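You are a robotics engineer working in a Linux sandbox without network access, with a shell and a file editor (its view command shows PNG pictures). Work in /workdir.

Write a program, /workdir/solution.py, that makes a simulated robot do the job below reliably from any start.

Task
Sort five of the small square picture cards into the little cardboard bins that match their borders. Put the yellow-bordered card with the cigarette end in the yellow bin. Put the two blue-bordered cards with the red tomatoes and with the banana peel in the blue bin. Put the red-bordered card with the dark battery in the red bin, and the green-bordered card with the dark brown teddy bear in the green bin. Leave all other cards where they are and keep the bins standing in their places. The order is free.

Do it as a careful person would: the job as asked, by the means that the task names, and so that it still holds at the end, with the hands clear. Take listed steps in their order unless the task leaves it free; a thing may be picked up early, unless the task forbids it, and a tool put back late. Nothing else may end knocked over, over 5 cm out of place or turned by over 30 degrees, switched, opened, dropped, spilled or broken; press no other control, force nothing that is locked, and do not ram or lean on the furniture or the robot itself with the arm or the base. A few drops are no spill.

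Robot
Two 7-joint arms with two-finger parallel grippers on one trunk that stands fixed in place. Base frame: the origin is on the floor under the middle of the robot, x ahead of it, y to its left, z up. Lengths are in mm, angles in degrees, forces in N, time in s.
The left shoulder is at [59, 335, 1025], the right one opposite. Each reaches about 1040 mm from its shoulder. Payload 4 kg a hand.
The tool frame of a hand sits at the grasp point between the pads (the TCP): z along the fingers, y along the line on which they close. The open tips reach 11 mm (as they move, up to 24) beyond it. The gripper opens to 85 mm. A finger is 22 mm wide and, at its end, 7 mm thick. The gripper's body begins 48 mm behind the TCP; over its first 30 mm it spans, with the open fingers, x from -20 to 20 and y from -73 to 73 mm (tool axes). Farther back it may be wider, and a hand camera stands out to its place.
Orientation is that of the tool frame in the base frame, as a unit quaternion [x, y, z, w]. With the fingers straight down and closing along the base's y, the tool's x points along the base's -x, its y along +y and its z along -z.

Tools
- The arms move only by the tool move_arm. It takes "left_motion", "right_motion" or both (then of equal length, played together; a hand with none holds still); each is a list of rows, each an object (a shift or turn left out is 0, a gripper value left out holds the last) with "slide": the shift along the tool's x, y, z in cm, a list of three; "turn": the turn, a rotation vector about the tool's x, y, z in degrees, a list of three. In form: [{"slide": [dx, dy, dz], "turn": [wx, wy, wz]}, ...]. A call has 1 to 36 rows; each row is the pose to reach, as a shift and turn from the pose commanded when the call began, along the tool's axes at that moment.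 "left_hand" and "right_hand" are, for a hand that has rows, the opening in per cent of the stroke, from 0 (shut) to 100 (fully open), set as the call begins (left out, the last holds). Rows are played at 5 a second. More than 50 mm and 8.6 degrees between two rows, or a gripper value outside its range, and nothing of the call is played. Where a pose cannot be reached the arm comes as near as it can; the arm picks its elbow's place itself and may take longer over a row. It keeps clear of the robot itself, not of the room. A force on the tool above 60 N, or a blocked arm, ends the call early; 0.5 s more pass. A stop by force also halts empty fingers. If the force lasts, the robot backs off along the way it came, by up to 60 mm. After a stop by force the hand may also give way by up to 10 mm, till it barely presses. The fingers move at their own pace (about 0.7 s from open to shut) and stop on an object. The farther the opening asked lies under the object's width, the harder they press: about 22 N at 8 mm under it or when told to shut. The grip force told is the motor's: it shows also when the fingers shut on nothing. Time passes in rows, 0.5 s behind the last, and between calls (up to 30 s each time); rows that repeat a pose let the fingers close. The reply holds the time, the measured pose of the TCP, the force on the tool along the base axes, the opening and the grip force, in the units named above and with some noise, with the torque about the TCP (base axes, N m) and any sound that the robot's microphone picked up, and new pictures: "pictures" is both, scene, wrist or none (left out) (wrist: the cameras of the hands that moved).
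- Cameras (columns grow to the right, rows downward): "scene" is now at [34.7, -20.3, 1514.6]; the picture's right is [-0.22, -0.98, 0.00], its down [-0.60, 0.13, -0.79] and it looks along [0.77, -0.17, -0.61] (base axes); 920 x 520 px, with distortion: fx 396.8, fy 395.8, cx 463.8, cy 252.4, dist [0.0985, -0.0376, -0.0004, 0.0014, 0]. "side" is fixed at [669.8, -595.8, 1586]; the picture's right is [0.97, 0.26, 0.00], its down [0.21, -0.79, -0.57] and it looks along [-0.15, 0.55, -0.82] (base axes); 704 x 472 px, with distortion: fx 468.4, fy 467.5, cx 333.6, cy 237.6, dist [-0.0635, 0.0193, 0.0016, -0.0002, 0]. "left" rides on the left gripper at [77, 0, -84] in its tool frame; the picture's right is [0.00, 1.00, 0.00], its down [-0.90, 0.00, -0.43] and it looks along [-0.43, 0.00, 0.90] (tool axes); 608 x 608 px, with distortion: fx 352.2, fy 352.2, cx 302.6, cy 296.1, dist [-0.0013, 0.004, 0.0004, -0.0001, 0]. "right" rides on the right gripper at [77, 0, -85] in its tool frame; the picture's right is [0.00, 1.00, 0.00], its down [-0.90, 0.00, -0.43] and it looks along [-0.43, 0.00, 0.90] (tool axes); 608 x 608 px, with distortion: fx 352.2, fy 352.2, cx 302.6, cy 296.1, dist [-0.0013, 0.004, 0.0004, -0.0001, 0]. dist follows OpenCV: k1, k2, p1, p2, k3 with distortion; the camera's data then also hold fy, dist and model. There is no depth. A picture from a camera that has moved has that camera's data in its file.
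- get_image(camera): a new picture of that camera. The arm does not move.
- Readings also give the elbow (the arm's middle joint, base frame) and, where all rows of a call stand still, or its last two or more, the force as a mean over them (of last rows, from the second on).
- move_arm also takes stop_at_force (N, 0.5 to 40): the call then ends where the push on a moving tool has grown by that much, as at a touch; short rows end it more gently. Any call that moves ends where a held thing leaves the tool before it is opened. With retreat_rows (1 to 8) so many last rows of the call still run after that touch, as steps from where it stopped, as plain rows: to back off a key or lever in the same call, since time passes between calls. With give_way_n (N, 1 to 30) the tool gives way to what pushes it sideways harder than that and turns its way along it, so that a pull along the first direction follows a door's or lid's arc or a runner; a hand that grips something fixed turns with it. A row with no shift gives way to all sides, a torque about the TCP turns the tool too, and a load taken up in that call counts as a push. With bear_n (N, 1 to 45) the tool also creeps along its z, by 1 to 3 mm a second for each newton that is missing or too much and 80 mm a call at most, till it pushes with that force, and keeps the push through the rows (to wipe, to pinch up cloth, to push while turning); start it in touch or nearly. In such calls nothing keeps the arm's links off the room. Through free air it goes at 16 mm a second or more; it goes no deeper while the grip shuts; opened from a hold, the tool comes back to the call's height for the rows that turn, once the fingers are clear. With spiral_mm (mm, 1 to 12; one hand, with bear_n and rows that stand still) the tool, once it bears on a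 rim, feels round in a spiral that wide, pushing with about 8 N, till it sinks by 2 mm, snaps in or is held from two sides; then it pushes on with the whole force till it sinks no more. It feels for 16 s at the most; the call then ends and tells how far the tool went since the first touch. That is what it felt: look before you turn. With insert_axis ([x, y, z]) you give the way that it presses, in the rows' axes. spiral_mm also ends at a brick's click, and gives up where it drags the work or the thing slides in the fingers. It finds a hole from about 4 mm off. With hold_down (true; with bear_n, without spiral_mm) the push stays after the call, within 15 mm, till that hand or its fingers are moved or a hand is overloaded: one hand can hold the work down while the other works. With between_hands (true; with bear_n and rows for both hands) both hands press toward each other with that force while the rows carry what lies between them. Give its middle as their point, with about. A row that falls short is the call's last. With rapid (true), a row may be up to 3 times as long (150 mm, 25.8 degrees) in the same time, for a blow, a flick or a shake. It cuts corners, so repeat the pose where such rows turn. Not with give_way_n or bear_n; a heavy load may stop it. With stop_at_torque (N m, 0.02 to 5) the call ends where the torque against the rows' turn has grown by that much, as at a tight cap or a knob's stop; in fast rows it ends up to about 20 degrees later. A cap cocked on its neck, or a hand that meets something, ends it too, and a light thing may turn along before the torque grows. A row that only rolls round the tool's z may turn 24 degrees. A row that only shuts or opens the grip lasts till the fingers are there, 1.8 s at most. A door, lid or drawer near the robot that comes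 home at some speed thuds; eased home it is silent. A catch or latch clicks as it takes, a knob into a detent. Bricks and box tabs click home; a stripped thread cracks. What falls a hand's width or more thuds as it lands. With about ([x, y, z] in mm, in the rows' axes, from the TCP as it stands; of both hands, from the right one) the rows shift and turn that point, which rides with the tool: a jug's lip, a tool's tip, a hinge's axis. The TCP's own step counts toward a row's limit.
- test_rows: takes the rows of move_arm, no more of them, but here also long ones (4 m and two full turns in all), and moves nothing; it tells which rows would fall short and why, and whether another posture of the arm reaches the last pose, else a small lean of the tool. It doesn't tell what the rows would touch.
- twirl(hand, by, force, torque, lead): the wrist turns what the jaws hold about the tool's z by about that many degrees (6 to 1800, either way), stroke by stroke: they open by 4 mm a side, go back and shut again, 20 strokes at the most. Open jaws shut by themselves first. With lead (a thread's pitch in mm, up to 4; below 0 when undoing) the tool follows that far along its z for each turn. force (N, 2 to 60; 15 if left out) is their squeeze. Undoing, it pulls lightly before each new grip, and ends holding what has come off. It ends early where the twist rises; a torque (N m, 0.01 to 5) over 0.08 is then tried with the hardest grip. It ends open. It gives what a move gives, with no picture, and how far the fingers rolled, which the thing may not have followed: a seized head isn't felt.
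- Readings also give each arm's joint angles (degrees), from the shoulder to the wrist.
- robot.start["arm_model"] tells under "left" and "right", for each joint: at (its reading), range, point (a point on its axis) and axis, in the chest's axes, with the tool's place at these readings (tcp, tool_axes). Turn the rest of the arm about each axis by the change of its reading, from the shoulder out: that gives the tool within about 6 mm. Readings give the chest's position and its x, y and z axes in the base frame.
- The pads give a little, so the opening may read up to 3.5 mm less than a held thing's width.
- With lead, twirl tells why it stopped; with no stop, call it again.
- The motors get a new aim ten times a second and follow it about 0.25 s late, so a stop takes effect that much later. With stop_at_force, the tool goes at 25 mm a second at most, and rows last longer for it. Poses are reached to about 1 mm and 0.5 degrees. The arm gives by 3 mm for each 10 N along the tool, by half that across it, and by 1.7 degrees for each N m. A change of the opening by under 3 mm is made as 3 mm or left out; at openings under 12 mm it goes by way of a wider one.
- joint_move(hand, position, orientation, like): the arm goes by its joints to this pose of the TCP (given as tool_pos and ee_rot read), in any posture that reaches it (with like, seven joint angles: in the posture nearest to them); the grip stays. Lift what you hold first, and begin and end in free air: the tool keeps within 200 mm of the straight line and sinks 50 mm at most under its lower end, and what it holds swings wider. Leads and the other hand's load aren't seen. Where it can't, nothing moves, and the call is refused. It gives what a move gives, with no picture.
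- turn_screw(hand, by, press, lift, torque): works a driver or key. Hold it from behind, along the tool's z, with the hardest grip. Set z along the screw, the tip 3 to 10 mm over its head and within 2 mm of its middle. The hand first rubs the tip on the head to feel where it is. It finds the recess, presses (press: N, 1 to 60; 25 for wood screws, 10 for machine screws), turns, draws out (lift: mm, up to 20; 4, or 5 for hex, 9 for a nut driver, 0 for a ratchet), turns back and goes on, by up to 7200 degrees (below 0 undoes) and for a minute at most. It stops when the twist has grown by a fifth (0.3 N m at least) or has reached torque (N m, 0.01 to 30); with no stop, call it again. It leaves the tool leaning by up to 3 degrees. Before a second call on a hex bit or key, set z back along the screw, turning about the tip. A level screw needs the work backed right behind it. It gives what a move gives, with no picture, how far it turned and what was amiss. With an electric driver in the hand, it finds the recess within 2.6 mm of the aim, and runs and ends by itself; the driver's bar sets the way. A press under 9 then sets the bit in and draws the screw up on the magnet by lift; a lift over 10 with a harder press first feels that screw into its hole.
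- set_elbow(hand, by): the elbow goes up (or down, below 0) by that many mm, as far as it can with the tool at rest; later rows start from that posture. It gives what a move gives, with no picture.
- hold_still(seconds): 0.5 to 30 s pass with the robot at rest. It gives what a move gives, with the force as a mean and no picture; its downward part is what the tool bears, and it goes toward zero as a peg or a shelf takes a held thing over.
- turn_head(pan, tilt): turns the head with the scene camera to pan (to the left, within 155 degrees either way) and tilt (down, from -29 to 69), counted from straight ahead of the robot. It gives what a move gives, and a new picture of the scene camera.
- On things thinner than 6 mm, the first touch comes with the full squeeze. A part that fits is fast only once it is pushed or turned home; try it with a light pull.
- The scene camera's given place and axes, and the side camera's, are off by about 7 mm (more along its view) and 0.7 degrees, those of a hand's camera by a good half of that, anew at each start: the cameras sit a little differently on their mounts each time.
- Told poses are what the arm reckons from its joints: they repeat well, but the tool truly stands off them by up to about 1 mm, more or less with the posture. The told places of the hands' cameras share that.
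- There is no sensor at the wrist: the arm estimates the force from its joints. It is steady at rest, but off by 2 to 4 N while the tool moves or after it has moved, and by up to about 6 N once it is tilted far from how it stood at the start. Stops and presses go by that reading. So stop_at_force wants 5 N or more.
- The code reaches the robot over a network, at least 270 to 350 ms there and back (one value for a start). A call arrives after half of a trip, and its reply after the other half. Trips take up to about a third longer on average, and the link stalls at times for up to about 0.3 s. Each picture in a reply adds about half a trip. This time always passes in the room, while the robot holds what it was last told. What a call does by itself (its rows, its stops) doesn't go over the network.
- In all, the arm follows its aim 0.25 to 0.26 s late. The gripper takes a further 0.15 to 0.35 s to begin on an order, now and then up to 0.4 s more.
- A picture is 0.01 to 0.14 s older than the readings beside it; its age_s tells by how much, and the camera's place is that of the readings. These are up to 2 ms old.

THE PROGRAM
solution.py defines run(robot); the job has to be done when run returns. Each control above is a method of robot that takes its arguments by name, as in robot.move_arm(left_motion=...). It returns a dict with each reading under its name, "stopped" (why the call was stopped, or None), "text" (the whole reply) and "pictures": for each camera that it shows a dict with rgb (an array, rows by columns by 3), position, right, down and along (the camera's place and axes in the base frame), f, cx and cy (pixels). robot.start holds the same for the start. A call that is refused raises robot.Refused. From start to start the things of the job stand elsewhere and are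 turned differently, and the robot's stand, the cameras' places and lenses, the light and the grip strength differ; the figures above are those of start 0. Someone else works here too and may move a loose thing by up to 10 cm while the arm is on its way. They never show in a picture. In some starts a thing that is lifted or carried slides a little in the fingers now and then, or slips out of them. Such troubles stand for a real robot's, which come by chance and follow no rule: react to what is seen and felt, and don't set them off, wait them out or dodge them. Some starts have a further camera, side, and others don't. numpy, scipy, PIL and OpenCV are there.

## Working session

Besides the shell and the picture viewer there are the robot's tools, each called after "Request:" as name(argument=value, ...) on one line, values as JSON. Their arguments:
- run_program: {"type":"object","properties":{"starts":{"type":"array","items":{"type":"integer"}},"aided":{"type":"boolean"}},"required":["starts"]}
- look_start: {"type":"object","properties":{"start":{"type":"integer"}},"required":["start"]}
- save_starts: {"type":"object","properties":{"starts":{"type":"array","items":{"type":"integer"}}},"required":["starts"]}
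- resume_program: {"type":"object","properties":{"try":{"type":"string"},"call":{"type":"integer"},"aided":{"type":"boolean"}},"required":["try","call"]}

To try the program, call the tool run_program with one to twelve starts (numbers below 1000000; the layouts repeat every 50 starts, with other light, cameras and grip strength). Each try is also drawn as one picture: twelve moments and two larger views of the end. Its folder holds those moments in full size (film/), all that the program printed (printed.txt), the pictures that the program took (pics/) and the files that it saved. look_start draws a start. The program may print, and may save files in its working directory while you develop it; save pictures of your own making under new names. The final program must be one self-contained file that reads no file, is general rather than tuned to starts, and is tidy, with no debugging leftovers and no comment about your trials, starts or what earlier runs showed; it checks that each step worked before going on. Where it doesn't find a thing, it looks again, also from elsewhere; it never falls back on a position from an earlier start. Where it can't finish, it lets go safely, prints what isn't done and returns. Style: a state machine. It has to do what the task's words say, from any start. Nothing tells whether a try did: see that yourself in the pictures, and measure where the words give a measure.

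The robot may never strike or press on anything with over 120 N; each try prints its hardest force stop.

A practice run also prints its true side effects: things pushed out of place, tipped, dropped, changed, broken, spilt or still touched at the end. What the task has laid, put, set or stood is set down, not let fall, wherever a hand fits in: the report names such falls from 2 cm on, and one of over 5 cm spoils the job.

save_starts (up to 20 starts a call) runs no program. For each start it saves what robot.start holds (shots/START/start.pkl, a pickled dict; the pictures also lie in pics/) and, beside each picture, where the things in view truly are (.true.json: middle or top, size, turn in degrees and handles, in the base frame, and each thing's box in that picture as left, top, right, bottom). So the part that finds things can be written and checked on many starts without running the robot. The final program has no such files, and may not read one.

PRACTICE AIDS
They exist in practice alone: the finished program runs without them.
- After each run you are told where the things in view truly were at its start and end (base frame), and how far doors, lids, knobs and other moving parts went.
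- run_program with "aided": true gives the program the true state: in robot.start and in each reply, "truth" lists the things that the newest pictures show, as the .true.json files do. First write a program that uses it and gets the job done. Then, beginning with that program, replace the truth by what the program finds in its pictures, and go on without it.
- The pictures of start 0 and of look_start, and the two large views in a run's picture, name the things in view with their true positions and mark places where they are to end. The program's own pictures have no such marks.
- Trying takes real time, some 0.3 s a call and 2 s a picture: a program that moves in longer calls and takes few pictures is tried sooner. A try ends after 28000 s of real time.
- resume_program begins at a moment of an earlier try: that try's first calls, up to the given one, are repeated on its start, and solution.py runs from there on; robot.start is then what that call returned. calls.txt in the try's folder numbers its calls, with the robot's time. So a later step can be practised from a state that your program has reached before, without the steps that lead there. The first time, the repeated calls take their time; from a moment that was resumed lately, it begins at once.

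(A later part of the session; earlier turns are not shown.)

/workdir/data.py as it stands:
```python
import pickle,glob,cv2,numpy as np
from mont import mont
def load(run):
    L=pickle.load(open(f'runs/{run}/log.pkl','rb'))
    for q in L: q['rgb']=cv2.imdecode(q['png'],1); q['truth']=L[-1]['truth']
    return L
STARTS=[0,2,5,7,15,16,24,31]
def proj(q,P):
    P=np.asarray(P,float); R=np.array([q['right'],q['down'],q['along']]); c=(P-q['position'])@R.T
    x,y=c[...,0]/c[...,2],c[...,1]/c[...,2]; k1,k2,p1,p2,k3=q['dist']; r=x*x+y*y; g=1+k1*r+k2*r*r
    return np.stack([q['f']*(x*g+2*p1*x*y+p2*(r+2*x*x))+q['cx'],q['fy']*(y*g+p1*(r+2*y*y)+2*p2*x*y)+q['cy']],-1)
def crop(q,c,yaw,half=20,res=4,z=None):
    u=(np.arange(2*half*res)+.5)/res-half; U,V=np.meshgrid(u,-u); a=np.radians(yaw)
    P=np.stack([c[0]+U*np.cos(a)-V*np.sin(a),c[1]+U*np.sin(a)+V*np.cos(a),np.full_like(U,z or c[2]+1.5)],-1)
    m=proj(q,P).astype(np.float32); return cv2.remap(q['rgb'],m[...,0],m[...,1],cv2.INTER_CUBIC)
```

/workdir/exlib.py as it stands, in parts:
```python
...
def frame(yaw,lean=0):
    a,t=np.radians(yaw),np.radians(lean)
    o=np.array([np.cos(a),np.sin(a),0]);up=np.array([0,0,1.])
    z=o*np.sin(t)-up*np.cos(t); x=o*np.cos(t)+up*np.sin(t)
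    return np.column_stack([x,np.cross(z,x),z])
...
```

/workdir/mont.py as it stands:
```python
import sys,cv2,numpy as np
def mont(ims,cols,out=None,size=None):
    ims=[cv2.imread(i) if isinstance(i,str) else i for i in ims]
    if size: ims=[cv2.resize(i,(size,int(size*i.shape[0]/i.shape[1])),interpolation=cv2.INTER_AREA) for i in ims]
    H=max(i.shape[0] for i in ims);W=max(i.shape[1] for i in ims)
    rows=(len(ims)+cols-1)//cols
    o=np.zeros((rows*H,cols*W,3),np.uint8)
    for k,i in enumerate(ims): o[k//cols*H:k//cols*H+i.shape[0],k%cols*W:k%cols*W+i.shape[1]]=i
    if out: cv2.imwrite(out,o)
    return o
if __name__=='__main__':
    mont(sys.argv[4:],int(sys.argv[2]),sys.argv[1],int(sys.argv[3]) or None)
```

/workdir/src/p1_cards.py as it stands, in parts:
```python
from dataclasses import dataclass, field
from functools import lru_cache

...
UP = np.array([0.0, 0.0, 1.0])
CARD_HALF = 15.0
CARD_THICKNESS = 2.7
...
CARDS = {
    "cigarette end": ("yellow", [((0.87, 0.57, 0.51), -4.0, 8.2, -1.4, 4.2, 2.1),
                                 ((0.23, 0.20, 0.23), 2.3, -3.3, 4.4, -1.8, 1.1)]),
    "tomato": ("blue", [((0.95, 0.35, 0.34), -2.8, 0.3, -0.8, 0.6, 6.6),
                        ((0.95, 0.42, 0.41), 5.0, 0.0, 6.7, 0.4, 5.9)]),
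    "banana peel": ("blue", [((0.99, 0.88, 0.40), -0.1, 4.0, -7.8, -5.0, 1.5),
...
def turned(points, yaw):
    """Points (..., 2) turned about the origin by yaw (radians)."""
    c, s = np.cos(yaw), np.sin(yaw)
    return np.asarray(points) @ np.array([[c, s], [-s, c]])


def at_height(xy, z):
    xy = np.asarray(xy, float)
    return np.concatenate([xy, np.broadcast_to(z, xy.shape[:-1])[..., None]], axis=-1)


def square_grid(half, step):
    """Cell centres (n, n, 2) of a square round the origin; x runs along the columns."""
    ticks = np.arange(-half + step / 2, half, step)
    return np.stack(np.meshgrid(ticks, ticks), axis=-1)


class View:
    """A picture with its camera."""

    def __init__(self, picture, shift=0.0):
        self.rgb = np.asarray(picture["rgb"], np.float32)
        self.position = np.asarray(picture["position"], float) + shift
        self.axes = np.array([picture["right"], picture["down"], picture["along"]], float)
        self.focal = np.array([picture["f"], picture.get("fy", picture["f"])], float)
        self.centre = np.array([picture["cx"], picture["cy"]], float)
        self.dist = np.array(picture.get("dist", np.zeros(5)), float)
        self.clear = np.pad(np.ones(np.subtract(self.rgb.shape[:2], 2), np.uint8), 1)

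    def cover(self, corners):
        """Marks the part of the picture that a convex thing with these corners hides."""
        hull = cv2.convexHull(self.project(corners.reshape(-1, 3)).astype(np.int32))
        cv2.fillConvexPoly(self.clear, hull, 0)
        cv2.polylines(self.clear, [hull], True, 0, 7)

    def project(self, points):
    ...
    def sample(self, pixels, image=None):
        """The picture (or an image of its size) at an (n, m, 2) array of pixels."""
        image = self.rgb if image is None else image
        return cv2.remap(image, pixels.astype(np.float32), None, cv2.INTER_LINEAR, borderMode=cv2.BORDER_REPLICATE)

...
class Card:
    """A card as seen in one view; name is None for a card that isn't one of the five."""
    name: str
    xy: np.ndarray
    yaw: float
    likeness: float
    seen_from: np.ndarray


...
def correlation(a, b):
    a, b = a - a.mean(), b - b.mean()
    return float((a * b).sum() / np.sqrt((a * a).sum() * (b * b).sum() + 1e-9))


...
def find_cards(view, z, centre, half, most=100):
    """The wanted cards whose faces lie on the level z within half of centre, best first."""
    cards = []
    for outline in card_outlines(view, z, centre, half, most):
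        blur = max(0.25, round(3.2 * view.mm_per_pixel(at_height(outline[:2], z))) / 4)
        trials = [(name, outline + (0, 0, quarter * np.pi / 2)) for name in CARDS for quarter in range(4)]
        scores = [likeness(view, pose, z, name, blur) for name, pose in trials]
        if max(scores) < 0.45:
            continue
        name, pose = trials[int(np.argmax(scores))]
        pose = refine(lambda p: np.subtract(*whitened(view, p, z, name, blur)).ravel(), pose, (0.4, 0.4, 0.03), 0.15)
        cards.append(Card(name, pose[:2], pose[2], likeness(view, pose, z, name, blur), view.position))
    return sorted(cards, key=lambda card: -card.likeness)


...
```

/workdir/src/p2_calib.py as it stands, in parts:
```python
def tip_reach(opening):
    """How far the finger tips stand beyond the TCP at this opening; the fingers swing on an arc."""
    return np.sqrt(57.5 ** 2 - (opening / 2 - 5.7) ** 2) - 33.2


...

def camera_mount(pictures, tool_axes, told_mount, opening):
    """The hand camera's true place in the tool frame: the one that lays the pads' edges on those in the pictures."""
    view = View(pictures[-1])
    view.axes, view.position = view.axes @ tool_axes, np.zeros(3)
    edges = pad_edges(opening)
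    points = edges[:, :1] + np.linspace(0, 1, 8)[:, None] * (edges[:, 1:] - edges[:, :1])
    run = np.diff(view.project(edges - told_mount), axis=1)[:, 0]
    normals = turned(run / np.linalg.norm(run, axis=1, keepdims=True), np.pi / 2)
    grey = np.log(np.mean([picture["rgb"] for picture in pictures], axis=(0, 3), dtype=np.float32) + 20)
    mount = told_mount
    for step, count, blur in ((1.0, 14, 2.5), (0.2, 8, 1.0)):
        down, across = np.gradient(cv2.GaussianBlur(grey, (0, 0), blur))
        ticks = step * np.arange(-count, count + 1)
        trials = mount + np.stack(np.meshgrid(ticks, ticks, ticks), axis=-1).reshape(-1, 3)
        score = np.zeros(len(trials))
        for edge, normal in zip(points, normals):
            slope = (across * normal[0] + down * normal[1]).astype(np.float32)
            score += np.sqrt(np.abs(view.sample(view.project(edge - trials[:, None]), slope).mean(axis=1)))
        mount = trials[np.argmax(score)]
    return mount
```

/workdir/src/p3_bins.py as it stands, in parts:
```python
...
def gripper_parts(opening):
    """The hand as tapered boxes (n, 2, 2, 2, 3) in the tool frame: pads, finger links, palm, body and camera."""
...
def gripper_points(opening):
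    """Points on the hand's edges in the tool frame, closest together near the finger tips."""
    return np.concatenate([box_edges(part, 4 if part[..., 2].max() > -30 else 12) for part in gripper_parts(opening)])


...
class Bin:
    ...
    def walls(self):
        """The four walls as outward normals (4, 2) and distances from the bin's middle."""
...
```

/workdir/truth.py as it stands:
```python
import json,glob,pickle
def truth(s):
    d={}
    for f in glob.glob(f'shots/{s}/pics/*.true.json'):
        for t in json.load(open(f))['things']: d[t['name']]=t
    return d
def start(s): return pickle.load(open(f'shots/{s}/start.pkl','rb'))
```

```bash
cd /workdir; sed -i '/DBG.append/d' src/p3_bins.py; cat >> src/p2_calib.py <<'E'


def table_height(pairs):
    """The level on which the two views of each pair agree best."""
    def agreement(z, step):
        total = 0.0
        for pair in pairs:
            ground = at_height(np.mean([view.position[:2] for view in pair], axis=0) + square_grid(270, step), z)
            pixels = [view.project(ground) for view in pair]
            shared = np.logical_and(*[view.sample(at, view.clear) for view, at in zip(pair, pixels)])
            greys = [view.sample(at).mean(axis=-1) for view, at in zip(pair, pixels)]
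            details = [np.tanh((cv2.blur(grey, (3, 3)) - cv2.blur(grey, (9, 9))) / 6)[shared] for grey in greys]
            total += correlation(*details) if shared.mean() > 0.1 else 0.0
        return total

    rough = max(np.arange(550.0, 950.0, 8.0), key=lambda z: agreement(z, 4.0))
    return max(rough + np.arange(-8.0, 8.1, 1.0), key=lambda z: agreement(z, 1.5))
E
cat > t7.py <<'E'
from data import *
import time
for f in ('p1_cards','p2_calib','p3_bins'): exec(open(f'src/{f}.py').read())
mounts=pickle.load(open('mounts.pkl','rb'))
for s in STARTS:
    V=[]
    for q in load(f'004_start{s}'):
        h=q['cam']
        if q['tag']!='survey': continue
        R=Rotation.from_quat(q['read'][h+'_ee_rot']).as_matrix(); p=np.array(q['read'][h+'_tool_pos'])
        v=View(q); v.position=p+R@mounts[s,h]
        for part in gripper_parts(round(q['read'][h+'_opening']))[:13]: v.cover(p+part@R.T)
        V.append(v)
    t=time.time()
    print(s,table_height([(V[0],V[4]),(V[1],V[7])]),round(time.time()-t,1),[float(table_height([(V[a],V[b])])) for a,b in((0,4),(1,7),(2,3),(5,6))])
E
python t7.py
```

```text
0 760.0 1.7 [760.0, 760.0, 761.0, 761.0]
2 762.0 1.6 [762.0, 762.0, 761.0, 763.0]
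5 764.0 1.2 [764.0, 762.0, 763.0, 763.0]
7 762.0 1.2 [762.0, 763.0, 763.0, 765.0]
15 762.0 1.2 [762.0, 762.0, 762.0, 763.0]
16 761.0 1.6 [763.0, 758.0, 761.0, 762.0]
24 760.0 1.2 [762.0, 760.0, 759.0, 760.0]
31 761.0 1.2 [761.0, 761.0, 760.0, 762.0]
```

```bash
cd /workdir; cat > src/p4_arm.py <<'E'


ROW_SECONDS = 0.2
ROW_DEGREES = 7.0
MOST_ROWS = 36
TOUCH_FORCE = 6.0


def tool_axes(yaw, lean):
    """The tool's axes as columns: fingers down, camera side toward yaw, then fingers swung toward lean (radians)."""
    c, s = np.cos(yaw), np.sin(yaw)
    return Rotation.from_rotvec([lean[1], -lean[0], 0]).as_matrix() @ np.array([[c, s, 0], [s, -c, 0], [0, 0, -1]])


def heading(yaw):
    return np.array([np.cos(yaw), np.sin(yaw)])


def wrapped(angle, period=2 * np.pi):
    return (angle + period / 2) % period - period / 2


class Pose:
    """A pose of the TCP."""

    def __init__(self, point, yaw, lean):
        self.point, self.yaw, self.lean = np.asarray(point, float), yaw, np.asarray(lean, float)
        self.axes = tool_axes(yaw, self.lean)

    def shifted(self, by):
        return Pose(self.point + by, self.yaw, self.lean)

    def toward(self, other, share):
        return Pose(self.point + share * (other.point - self.point), self.yaw + share * (other.yaw - self.yaw),
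                    self.lean + share * (other.lean - self.lean))

    def to_base(self, points):
        return self.point + points @ self.axes.T

    def turn_to(self, other):
        """The rotation vector to the other pose, in degrees about this one's axes."""
        return Rotation.from_matrix(self.axes.T @ other.axes).as_rotvec(degrees=True)


class Interrupted(Exception):
    """A move through free air didn't get to its end."""


class Arm:
    """One arm with its hand and its camera."""

    def __init__(self, robot, side):
        self.robot, self.side, self.reply = robot, side, robot.start
        self.sign = 1 if side == "left" else -1
        model = robot.start["arm_model"][side]
        joints = np.array(model["point"])
        chest = np.array(robot.start["chest axes"])
        self.shoulder = robot.start["chest position"] + np.append(joints[0, :2], joints[1, 2]) @ chest
        self.span = np.linalg.norm(joints[3] - joints[1]) + np.linalg.norm(joints[5] - joints[3])
        self.hand_length = np.linalg.norm(model["tcp"] - joints[5])
        self.mount = (robot.start["pictures"][side]["position"] - self.pose.point) @ self.pose.axes

    @property
    def pose(self):
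        axes = Rotation.from_quat(self.reply[f"{self.side}_ee_rot"]).as_matrix()
        sideways = np.linalg.norm(axes[:2, 2])
        lean = axes[:2, 2] * np.arctan2(sideways, -axes[2, 2]) / max(sideways, 1e-9)
        twist = tool_axes(0.0, lean).T @ axes
        middle = -0.3 * self.sign  # the wrist's range is centred a little toward the robot's middle
        yaw = middle + wrapped(np.arctan2(-twist[1, 0], twist[0, 0]) - middle)
        return Pose(self.reply[f"{self.side}_tool_pos"], yaw, lean)

    @property
    def opening(self):
        return self.reply[f"{self.side}_opening"]

    @property
    def holds_something(self):
        return self.opening > 2 * CARD_HALF - 3 and self.reply[f"{self.side}_grip_force"] > 2.5

    def bearing(self, point):
        return np.arctan2(point[1] - self.shoulder[1], point[0] - self.shoulder[0])

    def slack(self, points, axes):
        """How many mm of the arm's length are left over with the TCP at these points."""
        return self.span - np.linalg.norm(points - self.hand_length * axes[:, 2] - self.shoulder, axis=-1)

    def within_reach(self, pose):
        """The pose, leant outward as far as the arm's length demands."""
        outward = np.radians(0.2) * heading(self.bearing(pose.point))
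        while self.slack(pose.point, pose.axes) < 3 and np.linalg.norm(pose.lean) < np.radians(65):
            pose = Pose(pose.point, pose.yaw, pose.lean + outward)
        return pose

    def viewpoint(self, target, height, swing=0.0):
        """A pose that has the camera so high over the target, and as straight above it as the arm can."""
        bearing = self.bearing(target)
        for lean in np.radians(np.arange(8, 56, 2)):
            pose = Pose(np.zeros(3), bearing + swing, lean * heading(bearing))
            slant = np.tan(max(0.0, lean - np.radians(18)))
            pose = pose.shifted(target + height * np.append(-slant * heading(bearing), 1) - pose.axes @ self.mount)
            if self.slack(pose.point, pose.axes) > 10:
                break
        return pose

    def send(self, poses, opening=None, look=False, **options):
        """One call that plays these poses; tells whether it was stopped."""
        start = self.pose
        rows = [{"slide": ((pose.point - start.point) @ start.axes / 10).tolist(), "turn": start.turn_to(pose).tolist()}
                for pose in poses]
        options[f"{self.side}_motion"] = rows
        if opening is not None:
            options[f"{self.side}_hand"] = min(100.0, opening / 0.85)
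        if look:
            options["pictures"] = "wrist"
        self.reply = self.robot.move_arm(**options)
        return self.reply["stopped"]

    def steps(self, goals, speed):
        """A pose for each row of the way through the goals, easing into and out of each leg."""
        poses, start = [], self.pose
        for goal in map(self.within_reach, goals):
            rows = max(np.linalg.norm(goal.point - start.point) / (speed * ROW_SECONDS),
                       np.degrees(abs(goal.yaw - start.yaw) + np.linalg.norm(goal.lean - start.lean)) / ROW_DEGREES)
            shares = np.cumsum([0.5] + [1.0] * int(rows) + [0.5])
            poses += [self.within_reach(start.toward(goal, share / shares[-1])) for share in shares]
            start = goal
        return poses

    def move(self, *goals, speed=200.0, opening=None, look=False):
        """Through free air; gives the view from the last goal if asked to look."""
        poses = self.steps(goals, speed)
        for first in range(0, len(poses), MOST_ROWS):
            stopped = self.send(poses[first:first + MOST_ROWS], opening, look and first + MOST_ROWS >= len(poses))
            if stopped:
                raise Interrupted(stopped)
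            opening = None
        if np.linalg.norm(self.pose.point - poses[-1].point) > 12:
            raise Interrupted(f"the {self.side} hand fell short of its goal")
        return self.view() if look else None

    def feel(self, *goals, speed, look=False):
        """Moves until the hand touches something; tells whether it did."""
        poses = self.steps(goals, speed)[:MOST_ROWS]
        return bool(self.send(poses, look=look, stop_at_force=TOUCH_FORCE))

    def set_fingers(self, opening):
        self.send([self.pose] * 5, opening)

    def view(self):
        """The hand camera's newest picture, with what the hand hides marked."""
        pose = self.pose
        view = View(self.reply["pictures"][self.side], pose.to_base(self.mount))
        for part in gripper_parts(round(self.opening)):
            if part[..., 2].max() > -60:
                view.cover(pose.to_base(part))
        return view
E
cat > src/p5_plan.py <<'E'


APPROACH_OPENING = 39
GRIP_OPENING = 25
RELEASE_OPENING = 35
MOST_SWING = np.radians(130)
BIN_FLOOR = 1.0
CORNERS = np.array([(1, 1), (1, -1), (-1, -1), (-1, 1)], float)
WALL_MARGINS = np.array([6.0, 4.5, 3.2, 2.0])
WALL_MARGIN_COSTS = np.array([0.0, 1.0, 3.0, 8.0])


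def gaps_to_bin(points, place, top, inside=False):
    """How far points (..., 3) are from a bin's walls, which they should be outside of (or inside); below 0 if not."""
    normals, distances = place.walls()
    outward = ((points[..., :2] - place.xy) @ normals.T - distances).max(axis=-1)
    beside = -outward if inside else outward - BIN_BULGE - 1
    return np.maximum(beside, points[..., 2] - top)


def lies_in(xy, place):
    return bool(gaps_to_bin(at_height(xy, 0.0), place, BIN_HEIGHT, inside=True) > 0)


def gaps_to_card(points, card, top):
    beside = np.abs(turned(points[..., :2] - card.xy, -card.yaw)).max(axis=-1) - CARD_HALF
    return np.maximum(beside, 5 * (points[..., 2] - top))


@dataclass
class Hold:
    """How a card sits in the fingers: its middle and its axes in the tool frame."""
    middle: np.ndarray
    axes: np.ndarray

    def corners(self):
        return self.middle + CARD_HALF * CORNERS @ self.axes[:, :2].T


@dataclass
class Grasp:
    arm: Arm
    pose: Pose
    key: tuple
    card_in_view: bool
    cost: float


class Releases:
    """The ways in which a hand can go down into a bin, each as deep as the fingers stay clear of the walls."""

    def __init__(self, arm, place, table):
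        self.arm, self.place, self.table = arm, place, table
        self.normals, distances = place.walls()
        self.spots = turned([(x, y) for x in np.arange(-12, 12.1, 1.5) for y in np.arange(-24, 24.1, 3)], place.yaw)
        self.room = distances - (self.spots @ self.normals.T)[:, None] - WALL_MARGINS[:, None]
        self.tips = np.array([0, 0, tip_reach(2 * CARD_HALF)])
        self.turns = list(self.orientations())
        self.axes = np.array([tool_axes(yaw, lean) for yaw, lean in self.turns]).reshape(-1, 3, 3)
        self.heights = np.array([self.lowest(axes) for axes in self.axes]).reshape((-1,) + self.room.shape[:2])
        bearing = arm.bearing(place.xy)
        self.turn_costs = np.array([abs(yaw - bearing) + 3 * np.linalg.norm(lean) for yaw, lean in self.turns])

    def orientations(self):
        """Yaws round the bin's own, each with the least leans that reach it."""
        bearing = self.arm.bearing(self.place.xy)
        middle = at_height(self.place.xy, self.table + 10)
        leans = set()
        for way in bearing + np.radians(np.arange(-60, 61, 12)):
            for degrees in np.arange(0, 56, 1.5):
                axes = tool_axes(0.0, np.radians(degrees) * heading(way))
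                if self.arm.slack(middle - axes @ self.tips, axes) > 4:
                    near = [degrees + more for more in (-1.5, 0, 1.5, 4) if degrees + more >= 0]
                    leans.update(tuple(np.radians(each) * heading(way)) for each in near)
                    break
        for skew in np.radians([0, -8, 8, -18, 18, -30, 30, -45, 45, -65, 65, 90]):
            for half_turn in (0, np.pi):
                swing = wrapped(self.place.yaw + skew + half_turn - bearing)
                if abs(swing) < MOST_SWING:
                    yield from ((bearing + swing, np.array(lean)) for lean in sorted(leans))

    def lowest(self, axes):
        """The least height of the tips over the table, for each spot and margin; infinite where out of reach."""
        points = (gripper_points(RELEASE_OPENING) - self.tips) @ axes.T
        free = np.full(self.room.shape[:2], np.inf)
        for wall, normal in enumerate(self.normals):
            outward = points[:, :2] @ normal
            order = np.argsort(outward)
            lowest_beyond = np.append(np.minimum.accumulate(points[order[::-1], 2])[::-1], np.inf)
            free = np.minimum(free, lowest_beyond[np.searchsorted(outward[order], self.room[..., wall])])
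        heights = np.maximum(BIN_HEIGHT + WALL_MARGINS / 2 - free, 2 * CARD_THICKNESS + 2 - points[:, 2].min())
        tips = at_height(np.repeat((self.place.xy + self.spots)[:, None], len(WALL_MARGINS), 1), self.table + heights)
        return np.where(self.arm.slack(tips - axes @ self.tips, axes) > 4, heights, np.inf)

    def best(self, hold):
        """The cost and the pose of the best way to let go of a card held like that; the pose is None if there's none."""
        if not self.turns:
            return np.inf, None
        corners = (hold.corners() - self.tips) @ self.axes.transpose(0, 2, 1)
        needed = (corners[..., :2] @ self.normals.T).max(axis=1)
        fits = (needed[:, None, None] < self.room).all(axis=-1)
        heights = np.maximum(self.heights, (2 * CARD_THICKNESS + 2 - corners[..., 2].min(axis=1))[:, None, None])
        falls = heights + corners[..., 2].mean(axis=1)[:, None, None] - BIN_FLOOR - CARD_THICKNESS / 2
        costs = 0.4 * falls + 1.5 * np.maximum(falls - 15, 0) + WALL_MARGIN_COSTS + self.turn_costs[:, None, None]
        costs = np.where(fits & (falls < 42), costs + 0.02 * np.linalg.norm(self.spots, axis=1)[:, None], np.inf)
        turn, spot, margin = np.unravel_index(costs.argmin(), costs.shape)
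        if np.isinf(costs.min()):
            return np.inf, None
        tips = at_height(self.place.xy + self.spots[spot], self.table + heights[turn, spot, margin])
        return costs.min(), Pose(tips - self.axes[turn] @ self.tips, *self.turns[turn])


def hold_from(pose, xy, table):
    """The hold that fingers closing at this pose get on a card lying at xy."""
    middle = (at_height(xy, table + CARD_THICKNESS / 2) - pose.point) @ pose.axes * (1, 0, 1)
    normal, across = UP @ pose.axes, np.array([0.0, -1.0, 0.0])
    return Hold(middle, np.column_stack([np.cross(across, normal), across, normal]))


def grasps(arm, card, others, bins, table):
    """The poses at which this hand stands on the table with a finger on each side of the card.

    The hand leans only about the line on which it closes, so that both tips stay on the table."""
    bearing = arm.bearing(card.xy)
    rim = table + BIN_HEIGHT
    near_bins = [(place, lies_in(card.xy, place)) for place in bins if np.linalg.norm(place.xy - card.xy) < 230]
    near_cards = [other for other in others if np.linalg.norm(other.xy - card.xy) < 80]
    card_corners = at_height(card.xy + turned(CARD_HALF * CORNERS, card.yaw), table)
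    for quarter in range(4):
        swing = wrapped(card.yaw + quarter * np.pi / 2 - bearing)
        if abs(swing) > MOST_SWING:
            continue
        yaw = bearing + swing
        for degrees in (-30, -20, -10, 0, 4, 8, 12, 16, 20, 25, 30, 35, 40, 45, 50, 55, 60):
            pose = Pose(np.zeros(3), yaw, np.radians(degrees) * heading(yaw))
            pinch = pose.axes @ (-11 * degrees / (abs(degrees) + 7), 0, tip_reach(2 * CARD_HALF))
            points = pose.to_base(gripper_points(APPROACH_OPENING))
            centred = at_height(card.xy - pinch[:2], table - points[:, 2].min())
            points = points[points[:, 2] + centred[2] < rim + 12]
            for along in (0, -4, 4, -8, 8):
                for across in (0, -2, 2):
                    point = centred + at_height(turned((along, across), yaw), 0.0)
                    if arm.slack(point, pose.axes) < 8:
                        continue
                    gaps = [gaps_to_bin(point + points, place, rim, inside).min() for place, inside in near_bins]
                    gaps += [gaps_to_card(point + points, other, table + CARD_THICKNESS).min() for other in near_cards]
                    sight = np.linspace(card_corners, point + pose.axes @ arm.mount + 14 * UP, 30)
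                    in_view = all(gaps_to_bin(sight, place, rim, inside).min() > 0 for place, inside in near_bins)
                    cost = (0.4 * max(0.0, 8 - min(gaps, default=8)) ** 2 + 0.06 * along ** 2 + abs(across)
                            + 0.003 * degrees ** 2 + abs(swing) + 4 * (not in_view))
                    key = (arm.side, round(np.degrees(yaw) / 30), degrees, along)
                    yield Grasp(arm, pose.shifted(point), key, in_view, cost)


def plan_grasp(arms, card, others, bins, goal, table, failed):
    """The grasp that serves best both to pick the card up and to lay it in the goal bin, or None."""
    options = [grasp for arm in arms for grasp in grasps(arm, card, others, bins, table)]
    for grasp in options:
        grasp.cost += sum(3 * (key[:2] == grasp.key[:2]) + 3 * (key[:3] == grasp.key[:3]) for key in failed)
    releases, release_costs = {}, {}
    best, best_cost = None, 150.0
    for grasp in sorted(options, key=lambda option: option.cost):
        if grasp.cost >= best_cost:
            break
        side, _, degrees, along = grasp.key
        if side not in releases:
            releases[side] = Releases(grasp.arm, goal, table)
        if (side, degrees, along) not in release_costs:
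            release_costs[side, degrees, along] = releases[side].best(hold_from(grasp.pose, card.xy, table))[0]
        cost = grasp.cost + release_costs[side, degrees, along]
        if cost < best_cost:
            best, best_cost = grasp, cost
    return best
E
python - <<'E'
s=open('/workdir/src/p1_cards.py').read()
s=s.replace("def __init__(self, picture, shift=0.0):","def __init__(self, picture, position):").replace('''self.position = np.asarray(picture["position"], float) + shift''','self.position = position')
s=s.replace('''    """A card as seen in one view; name is None for a card that isn't one of the five."""\n''','').replace("    seen_from: np.ndarray\n","").replace(", blur), view.position))",", blur)))")
open('/workdir/src/p1_cards.py','w').write(s)
s=open('/workdir/src/p2_calib.py').read()
s=s.replace('''    view = View(pictures[-1])
    view.axes, view.position = view.axes @ tool_axes, np.zeros(3)
''','''    view = View(pictures[-1], np.zeros(3)).in_frame(np.zeros(3), axes)
''').replace("pictures, tool_axes, told","pictures, axes, told")
open('/workdir/src/p2_calib.py','w').write(s)
s=open('/workdir/src/p1_cards.py').read()
s=s.replace('''    def cover(self''','''    def in_frame(self, origin, axes):
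        """The same view with its camera given in another frame."""
        view = copy(self)
        view.position, view.axes = (self.position - origin) @ axes, self.axes @ axes
        return view

    def cover(self''').replace("from dataclasses import dataclass, field\n","from copy import copy\nfrom dataclasses import dataclass\nfrom enum import Enum, auto\n")
open('/workdir/src/p1_cards.py','w').write(s)
E
cat > lib.py <<'E'
import glob
from data import *
from truth import *
for f in sorted(glob.glob('src/p*.py')): exec(compile(open(f).read(),f,'exec'))
TN={'tomato':'tomato card','banana peel':'banana peel card','cigarette end':'cigarette end card','battery':'battery card','teddy bear':'teddy card'}
BN={'yellow':'yellow other-waste bin','blue':'blue kitchen waste bin','red':'red hazardous waste bin','green':'green recycling bin'}
class Fake:
    def __init__(s,k): s.start=start(k)
E
cat > t8.py <<'E'
from lib import *
import time,sys
arms=[Arm(Fake(0),h) for h in('left','right')]
rows=[]
for s in range(40):
    d=truth(s)
    C={n:Card(n,np.array(d[t]['centre'][:2]),np.radians(d[t]['yaw']),1) for n,t in TN.items()}
    B={n:Bin(np.array(d[t]['centre'][:2]),np.radians(d[t]['yaw'])) for n,t in BN.items()}
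    for n,c in C.items():
        t=time.time(); goal=B[CARDS[n][0]]
        g=plan_grasp(arms,c,[o for o in C.values() if o is not c],B.values(),goal,760,[])
        t=time.time()-t
        if g is None: print(s,n,'NONE'); continue
        h=hold_from(g.pose,c.xy,760); rc,p=Releases(g.arm,goal,760).best(h)
        pts=g.pose.to_base(gripper_points(39)); gap=min([gaps_to_bin(pts,b,810).min() for b in B.values()]+[gaps_to_card(pts,o,762.7).min() for o in C.values() if o is not c])
        rg=gaps_to_bin(p.to_base(gripper_points(35)),goal,810,True).min(); cg=gaps_to_bin(p.to_base(h.corners()),goal,810,True).min()
        rows.append((g.cost+rc,f'{s} {n:13s} {g.key} gcost {g.cost:.1f} gap {gap:.1f} view {int(g.card_in_view)} | rc {rc:.1f} fall {p.to_base(h.middle)[2]-762.4:.1f} lean {np.degrees(np.linalg.norm(p.lean)):.0f} skew {np.degrees(wrapped(p.yaw-goal.yaw,np.pi)):.0f} gap {rg:.1f} {cg:.1f} tilt {np.degrees(np.arccos(min(1,(p.axes@h.axes)[2,2]))):.0f} t {t:.1f}'))
rows.sort(reverse=True)
for r in rows[:22]+rows[22::25]: print(r[1])
E
time python t8.py
```

```text
7 cigarette end ('left', 0, 25, 4) gcost 93.6 gap -6.9 view 1 | rc 15.7 fall 13.6 lean 16 skew 8 gap 1.1 2.5 tilt 11 t 0.4
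15 cigarette end ('right', 1, 35, -4) gcost 5.1 gap 9.0 view 1 | rc 32.4 fall 23.4 lean 36 skew 8 gap 1.0 2.8 tilt 7 t 2.2
8 battery       ('right', 0, 20, 0) gcost 1.6 gap 7.3 view 1 | rc 30.4 fall 24.7 lean 30 skew -8 gap 1.6 4.4 tilt 15 t 3.2
39 battery       ('left', 0, 12, 0) gcost 0.7 gap 7.9 view 1 | rc 30.5 fall 25.0 lean 27 skew 8 gap 2.1 3.5 tilt 18 t 5.6
15 battery       ('right', 2, 45, -8) gcost 10.8 gap 57.1 view 1 | rc 17.2 fall 19.1 lean 21 skew -8 gap 2.3 6.3 tilt 37 t 3.2
35 teddy bear    ('right', 0, 55, -4) gcost 15.3 gap 5.2 view 1 | rc 9.9 fall 15.4 lean 15 skew 8 gap 4.3 8.5 tilt 40 t 0.8
22 banana peel   ('left', 1, 12, 4) gcost 1.8 gap 40.7 view 1 | rc 20.5 fall 19.8 lean 30 skew 0 gap 1.6 3.7 tilt 19 t 3.2
22 tomato        ('left', -1, 12, 4) gcost 1.7 gap 38.9 view 1 | rc 20.5 fall 19.8 lean 30 skew 0 gap 1.6 3.7 tilt 19 t 5.1
30 banana peel   ('left', 1, 35, -8) gcost 8.1 gap 138.7 view 1 | rc 13.1 fall 16.0 lean 16 skew -18 gap 1.6 5.3 tilt 32 t 5.3
30 tomato        ('left', -1, 35, -8) gcost 7.9 gap 64.7 view 1 | rc 13.1 fall 16.0 lean 16 skew -18 gap 1.6 5.3 tilt 32 t 2.8
32 cigarette end ('left', -2, 30, -8) gcost 8.6 gap 6.5 view 1 | rc 12.2 fall 15.6 lean 16 skew 18 gap 1.8 4.0 tilt 23 t 4.3
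26 teddy bear    ('right', 0, 12, 4) gcost 1.4 gap 60.6 view 1 | rc 16.6 fall 15.2 lean 26 skew -8 gap 1.0 4.3 tilt 15 t 2.2
39 teddy bear    ('right', 0, 30, -8) gcost 7.0 gap 93.5 view 1 | rc 10.8 fall 15.8 lean 15 skew 8 gap 2.2 7.7 tilt 28 t 5.6
39 banana peel   ('left', -1, 35, -4) gcost 5.2 gap 7.5 view 1 | rc 12.5 fall 15.7 lean 18 skew 8 gap 1.6 4.7 tilt 23 t 4.3
39 tomato        ('left', 0, 35, -4) gcost 5.1 gap 7.3 view 1 | rc 12.5 fall 15.7 lean 18 skew 8 gap 1.6 4.7 tilt 23 t 4.8
14 banana peel   ('left', 0, 30, -4) gcost 3.7 gap 80.0 view 1 | rc 13.9 fall 16.4 lean 18 skew 8 gap 1.6 4.6 tilt 19 t 2.4
14 tomato        ('left', 0, 30, -4) gcost 3.7 gap 107.8 view 1 | rc 13.9 fall 16.4 lean 18 skew 8 gap 1.6 4.6 tilt 19 t 3.6
25 cigarette end ('right', 0, 8, 4) gcost 6.3 gap 4.5 view 1 | rc 11.0 fall 14.7 lean 18 skew 0 gap 2.1 4.4 tilt 11 t 0.8
22 battery       ('right', -1, 16, 0) gcost 1.2 gap 13.8 view 1 | rc 16.0 fall 15.0 lean 22 skew 8 gap 1.0 4.4 tilt 8 t 2.2
39 cigarette end ('left', 3, 12, 4) gcost 2.8 gap 21.7 view 1 | rc 13.5 fall 16.5 lean 26 skew 0 gap 1.9 3.7 tilt 14 t 2.9
22 teddy bear    ('right', 0, 16, 0) gcost 1.0 gap 108.6 view 1 | rc 15.2 fall 17.1 lean 20 skew 8 gap 1.6 3.2 tilt 9 t 4.9
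5 cigarette end ('right', 0, 50, 0) gcost 8.1 gap 37.0 view 1 | rc 7.9 fall 13.5 lean 18 skew 0 gap 2.6 6.3 tilt 32 t 2.1
8 teddy bear    ('right', 0, 30, -4) gcost 3.8 gap 71.9 view 1 | rc 12.0 fall 15.6 lean 18 skew 8 gap 1.6 4.6 tilt 18 t 4.0
31 tomato        ('left', 0, 4, -4) gcost 5.3 gap 7.4 view 0 | rc 4.6 fall 7.9 lean 0 skew 0 gap 3.8 6.4 tilt 4 t 1.3
14 teddy bear    ('right', 1, 4, 0) gcost 0.4 gap 43.6 view 1 | rc 7.5 fall 12.5 lean 10 skew 8 gap 2.7 5.0 tilt 7 t 3.1
32 tomato        ('left', -1, 16, -4) gcost 2.3 gap 29.9 view 1 | rc 4.1 fall 8.2 lean 4 skew 0 gap 4.0 6.3 tilt 12 t 0.7
20 cigarette end ('left', -2, 12, -4) gcost 1.9 gap 41.0 view 1 | rc 3.7 fall 7.5 lean 4 skew 0 gap 3.6 6.4 tilt 8 t 1.1
3 banana peel   ('left', -1, 0, 0) gcost 0.6 gap 31.9 view 1 | rc 4.5 fall 9.7 lean 3 skew 8 gap 3.1 6.3 tilt 3 t 1.7
31 cigarette end ('left', 0, 0, 0) gcost 0.6 gap 19.8 view 1 | rc 4.0 fall 8.7 lean 0 skew 0 gap 3.8 6.4 tilt 0 t 2.2
12 tomato        ('left', -2, 0, 0) gcost 0.4 gap 26.5 view 1 | rc 3.5 fall 8.7 lean 0 skew 0 gap 3.8 6.4 tilt 0 t 2.2
real	9m3.064s
user	8m0.541s
sys	1m2.556s
```

```bash
cd /workdir; ls; ls src runs; wc src/*; cat src/p1_cards.py
```

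```text
ba.py
cal.pkl
data.py
exlib.py
fitsk.py
lib.py
mktpl.py
mont.py
mounts.pkl
obs.pkl
pics
runs
shots
solution.py
src
start0
t2.py
t3.py
t4.py
t5.py
t6.py
t7.py
t8.py
t_cards.py
tpl.pkl
truth.py
v
runs:
003_start0
004_start0
004_start15
004_start16
004_start2
004_start24
004_start31
004_start5
004_start7
005_start0

src:
p1_cards.py
p2_calib.py
p3_bins.py
p4_arm.py
p5_plan.py
  199  1193  9422 src/p1_cards.py
   52   362  2858 src/p2_calib.py
  155  1094  7621 src/p3_bins.py
  157   741  6863 src/p4_arm.py
  173  1147  9191 src/p5_plan.py
  736  4537 35955 total
from copy import copy
from dataclasses import dataclass
from enum import Enum, auto
from functools import lru_cache

import cv2
import numpy as np
from scipy.optimize import least_squares
from scipy.spatial.transform import Rotation

UP = np.array([0.0, 0.0, 1.0])
CARD_HALF = 15.0
CARD_THICKNESS = 2.7

BORDER_RGB = {"blue": (0.27, 0.31, 0.67), "yellow": (0.96, 0.91, 0.50),
              "red": (0.77, 0.19, 0.27), "green": (0.66, 0.84, 0.48)}

# Each card: the colour of its border, and a sketch of its picture as strokes (rgb, x0, y0, x1, y1, radius).
CARDS = {
    "cigarette end": ("yellow", [((0.87, 0.57, 0.51), -4.0, 8.2, -1.4, 4.2, 2.1),
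                                 ((0.23, 0.20, 0.23), 2.3, -3.3, 4.4, -1.8, 1.1)]),
    "tomato": ("blue", [((0.95, 0.35, 0.34), -2.8, 0.3, -0.8, 0.6, 6.6),
                        ((0.95, 0.42, 0.41), 5.0, 0.0, 6.7, 0.4, 5.9)]),
    "banana peel": ("blue", [((0.99, 0.88, 0.40), -0.1, 4.0, -7.8, -5.0, 1.5),
                             ((0.99, 0.88, 0.40), -1.1, 5.2, -0.7, -6.1, 1.5),
                             ((0.99, 0.88, 0.40), -0.4, 2.5, 6.4, -4.9, 1.7),
                             ((0.46, 0.36, 0.22), -1.0, 9.3, -0.6, 7.1, 0.5)]),
    "battery": ("red", [((0.19, 0.35, 0.68), -2.5, 3.6, 6.9, 3.5, 2.6),
                        ((0.19, 0.35, 0.68), -3.2, 0.1, 7.1, 0.1, 2.3),
                        ((0.77, 0.83, 0.93), -4.9, 4.3, -5.5, -0.2, 2.6),
                        ((0.87, 0.94, 1.00), 3.0, 1.9, 3.7, 1.7, 1.3)]),
    "teddy bear": ("green", [((0.31, 0.15, 0.19), -3.9, 3.6, -3.4, 3.8, 5.0),
                             ((0.31, 0.15, 0.19), -5.9, 9.5, -8.1, 0.4, 1.8),
                             ((0.31, 0.15, 0.19), 4.6, 1.8, 7.3, 2.1, 6.3),
                             ((0.31, 0.15, 0.19), 9.0, 0.0, 8.1, -6.3, 2.2),
                             ((0.63, 0.20, 0.27), 4.3, 1.2, 7.7, 0.6, 2.2)]),
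}


def turned(points, yaw):
    """Points (..., 2) turned about the origin by yaw (radians)."""
    c, s = np.cos(yaw), np.sin(yaw)
    return np.asarray(points) @ np.array([[c, s], [-s, c]])


def at_height(xy, z):
    xy = np.asarray(xy, float)
    return np.concatenate([xy, np.broadcast_to(z, xy.shape[:-1])[..., None]], axis=-1)


def square_grid(half, step):
    """Cell centres (n, n, 2) of a square round the origin; x runs along the columns."""
    ticks = np.arange(-half + step / 2, half, step)
    return np.stack(np.meshgrid(ticks, ticks), axis=-1)


class View:
    """A picture with its camera."""

    def __init__(self, picture, position):
        self.rgb = np.asarray(picture["rgb"], np.float32)
        self.position = position
        self.axes = np.array([picture["right"], picture["down"], picture["along"]], float)
        self.focal = np.array([picture["f"], picture.get("fy", picture["f"])], float)
        self.centre = np.array([picture["cx"], picture["cy"]], float)
        self.dist = np.array(picture.get("dist", np.zeros(5)), float)
        self.clear = np.pad(np.ones(np.subtract(self.rgb.shape[:2], 2), np.uint8), 1)

    def in_frame(self, origin, axes):
        """The same view with its camera given in another frame."""
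        view = copy(self)
        view.position, view.axes = (self.position - origin) @ axes, self.axes @ axes
        return view

    def cover(self, corners):
        """Marks the part of the picture that a convex thing with these corners hides."""
        hull = cv2.convexHull(self.project(corners.reshape(-1, 3)).astype(np.int32))
        cv2.fillConvexPoly(self.clear, hull, 0)
        cv2.polylines(self.clear, [hull], True, 0, 7)

    def project(self, points):
        local = (np.asarray(points) - self.position) @ self.axes.T
        flat = np.clip(local[..., :2] / np.maximum(local[..., 2:], 1.0), -1.6, 1.6)
        x, y = flat[..., 0], flat[..., 1]
        k1, k2, p1, p2, k3 = self.dist
        r2 = x * x + y * y
        radial = 1 + r2 * (k1 + r2 * (k2 + r2 * k3))
        bent = np.stack([x * radial + 2 * p1 * x * y + p2 * (r2 + 2 * x * x),
                         y * radial + 2 * p2 * x * y + p1 * (r2 + 2 * y * y)], axis=-1)
        return bent * self.focal + self.centre

    def cast(self, pixels, z):
        """Where the rays through these pixels meet the level z."""
        flat = (np.reshape(pixels, (-1, 1, 2)) - self.centre) / self.focal
        rays = at_height(cv2.undistortPoints(flat, np.eye(3), self.dist)[:, 0], 1.0) @ self.axes
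        return self.position[:2] + rays[:, :2] * (self.position[2] - z) / np.maximum(-rays[:, 2:], 0.2)

    def sample(self, pixels, image=None):
        """The picture (or an image of its size) at an (n, m, 2) array of pixels."""
        image = self.rgb if image is None else image
        return cv2.remap(image, pixels.astype(np.float32), None, cv2.INTER_LINEAR, borderMode=cv2.BORDER_REPLICATE)

    def mm_per_pixel(self, point):
        return float(np.linalg.norm(point - self.position) / self.focal[0])


@dataclass
class Card:
    name: str
    xy: np.ndarray
    yaw: float
    likeness: float


FACE = square_grid(14.0, 1.0)
FACE_RADIUS = np.abs(FACE).max(axis=-1)


@lru_cache(maxsize=None)
def sketch(name, blur):
    """The card's face on the FACE grid, blurred by so many mm: its colours, and its share in each cell."""
    border, strokes = CARDS[name]
    grid = square_grid(20.0, 0.25)
    image = np.zeros(grid.shape[:2] + (4,), np.float32)
    image[np.abs(grid).max(axis=-1) < CARD_HALF] = BORDER_RGB[border] + (1.0,)
    image[np.linalg.norm(np.maximum(np.abs(grid) - 9.5, 0), axis=-1) < 3.3] = 1.0
    for rgb, x0, y0, x1, y1, radius in strokes:
        line, offset = np.array([x1 - x0, y1 - y0]), grid - (x0, y0)
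        along = np.clip(offset @ line / (line @ line), 0, 1)
        image[np.linalg.norm(offset - along[..., None] * line, axis=-1) < radius, :3] = rgb
    image = cv2.GaussianBlur(image, (0, 0), 4 * blur)[24:-24, 24:-24]
    image = cv2.resize(image, FACE.shape[:2], interpolation=cv2.INTER_AREA)
    return image[..., :3], image[..., 3:]


def whitened(view, pose, z, name, blur):
    """The face seen at pose = (x, y, yaw), freed from the light's colour and from the ground blurred into it."""
    colours, share = sketch(name, blur)
    seen = view.sample(view.project(at_height(pose[:2] + turned(FACE, pose[2]), z)))
    around = view.sample(view.project(at_height(pose[:2] + turned(FACE[None, FACE_RADIUS > 13][:, ::3] * 1.4, pose[2]), z)))
    seen = seen - (1 - share) * around.mean(axis=(0, 1))
    light = (seen * colours).sum(axis=(0, 1)) / (colours * colours).sum(axis=(0, 1))
    return seen / np.maximum(light, 1.0), colours


def correlation(a, b):
    a, b = a - a.mean(), b - b.mean()
    return float((a * b).sum() / np.sqrt((a * a).sum() * (b * b).sum() + 1e-9))


def likeness(view, pose, z, name, blur):
    """How well both the picture and the border agree with the sketch (1 at best)."""
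    seen, colours = whitened(view, pose, z, name, blur)
    return min(correlation(seen[part], colours[part]) for part in (FACE_RADIUS < 11, FACE_RADIUS > 9))


def card_outlines(view, z, centre, half, most):
    """Poses of the strongest pale squares with a darker frame, within half of centre."""
    step = 1.25
    ground = centre + square_grid(half + 22, step)
    pale = view.sample(view.project(at_height(ground, z))).min(axis=-1)
    level = cv2.blur(pale, (27, 27)) + 8
    yaws = np.radians(np.arange(0, 90, 7.5))
    responses = []
    for yaw in yaws:
        radius = np.abs(turned(square_grid(20.5 * step, step), -yaw)).max(axis=-1)
        inner, frame = np.exp(-(radius - 11) ** 2), np.exp(-(radius - 15) ** 2 / 3)
        responses.append(cv2.filter2D(pale, -1, (inner / inner.sum() - frame / frame.sum()).astype(np.float32)))
    best = np.max(responses, axis=0) / level
    rows, columns = np.nonzero((best == cv2.dilate(best, np.ones((13, 13), np.uint8))) & (best > 0.1))
    order = np.argsort(-best[rows, columns])[:most]
    return [np.append(ground[r, c], yaws[np.argmax([each[r, c] for each in responses])])
            for r, c in zip(rows[order], columns[order])]


def find_cards(view, z, centre, half, most=100):
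    """The wanted cards whose faces lie on the level z within half of centre, best first."""
    cards = []
    for outline in card_outlines(view, z, centre, half, most):
        blur = max(0.25, round(3.2 * view.mm_per_pixel(at_height(outline[:2], z))) / 4)
        trials = [(name, outline + (0, 0, quarter * np.pi / 2)) for name in CARDS for quarter in range(4)]
        scores = [likeness(view, pose, z, name, blur) for name, pose in trials]
        if max(scores) < 0.45:
            continue
        name, pose = trials[int(np.argmax(scores))]
        pose = refine(lambda p: np.subtract(*whitened(view, p, z, name, blur)).ravel(), pose, (0.4, 0.4, 0.03), 0.15)
        cards.append(Card(name, pose[:2], pose[2], likeness(view, pose, z, name, blur)))
    return sorted(cards, key=lambda card: -card.likeness)


def refine(residuals, start, steps, tolerance, rounds=5):
    """Gauss-Newton with central differences; residuals far beyond tolerance count little."""
    x = np.array(start, float)
    for _ in range(rounds):
        r = residuals(x)
        slopes = np.column_stack([(residuals(x + d) - residuals(x - d)) / 2 for d in np.diag(steps)])
        weight = 1 / np.sqrt(1 + (r / tolerance) ** 2)
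        x -= np.clip(np.linalg.lstsq(slopes * weight[:, None], r * weight, rcond=1e-4)[0], -8, 8) * steps
    return x
```

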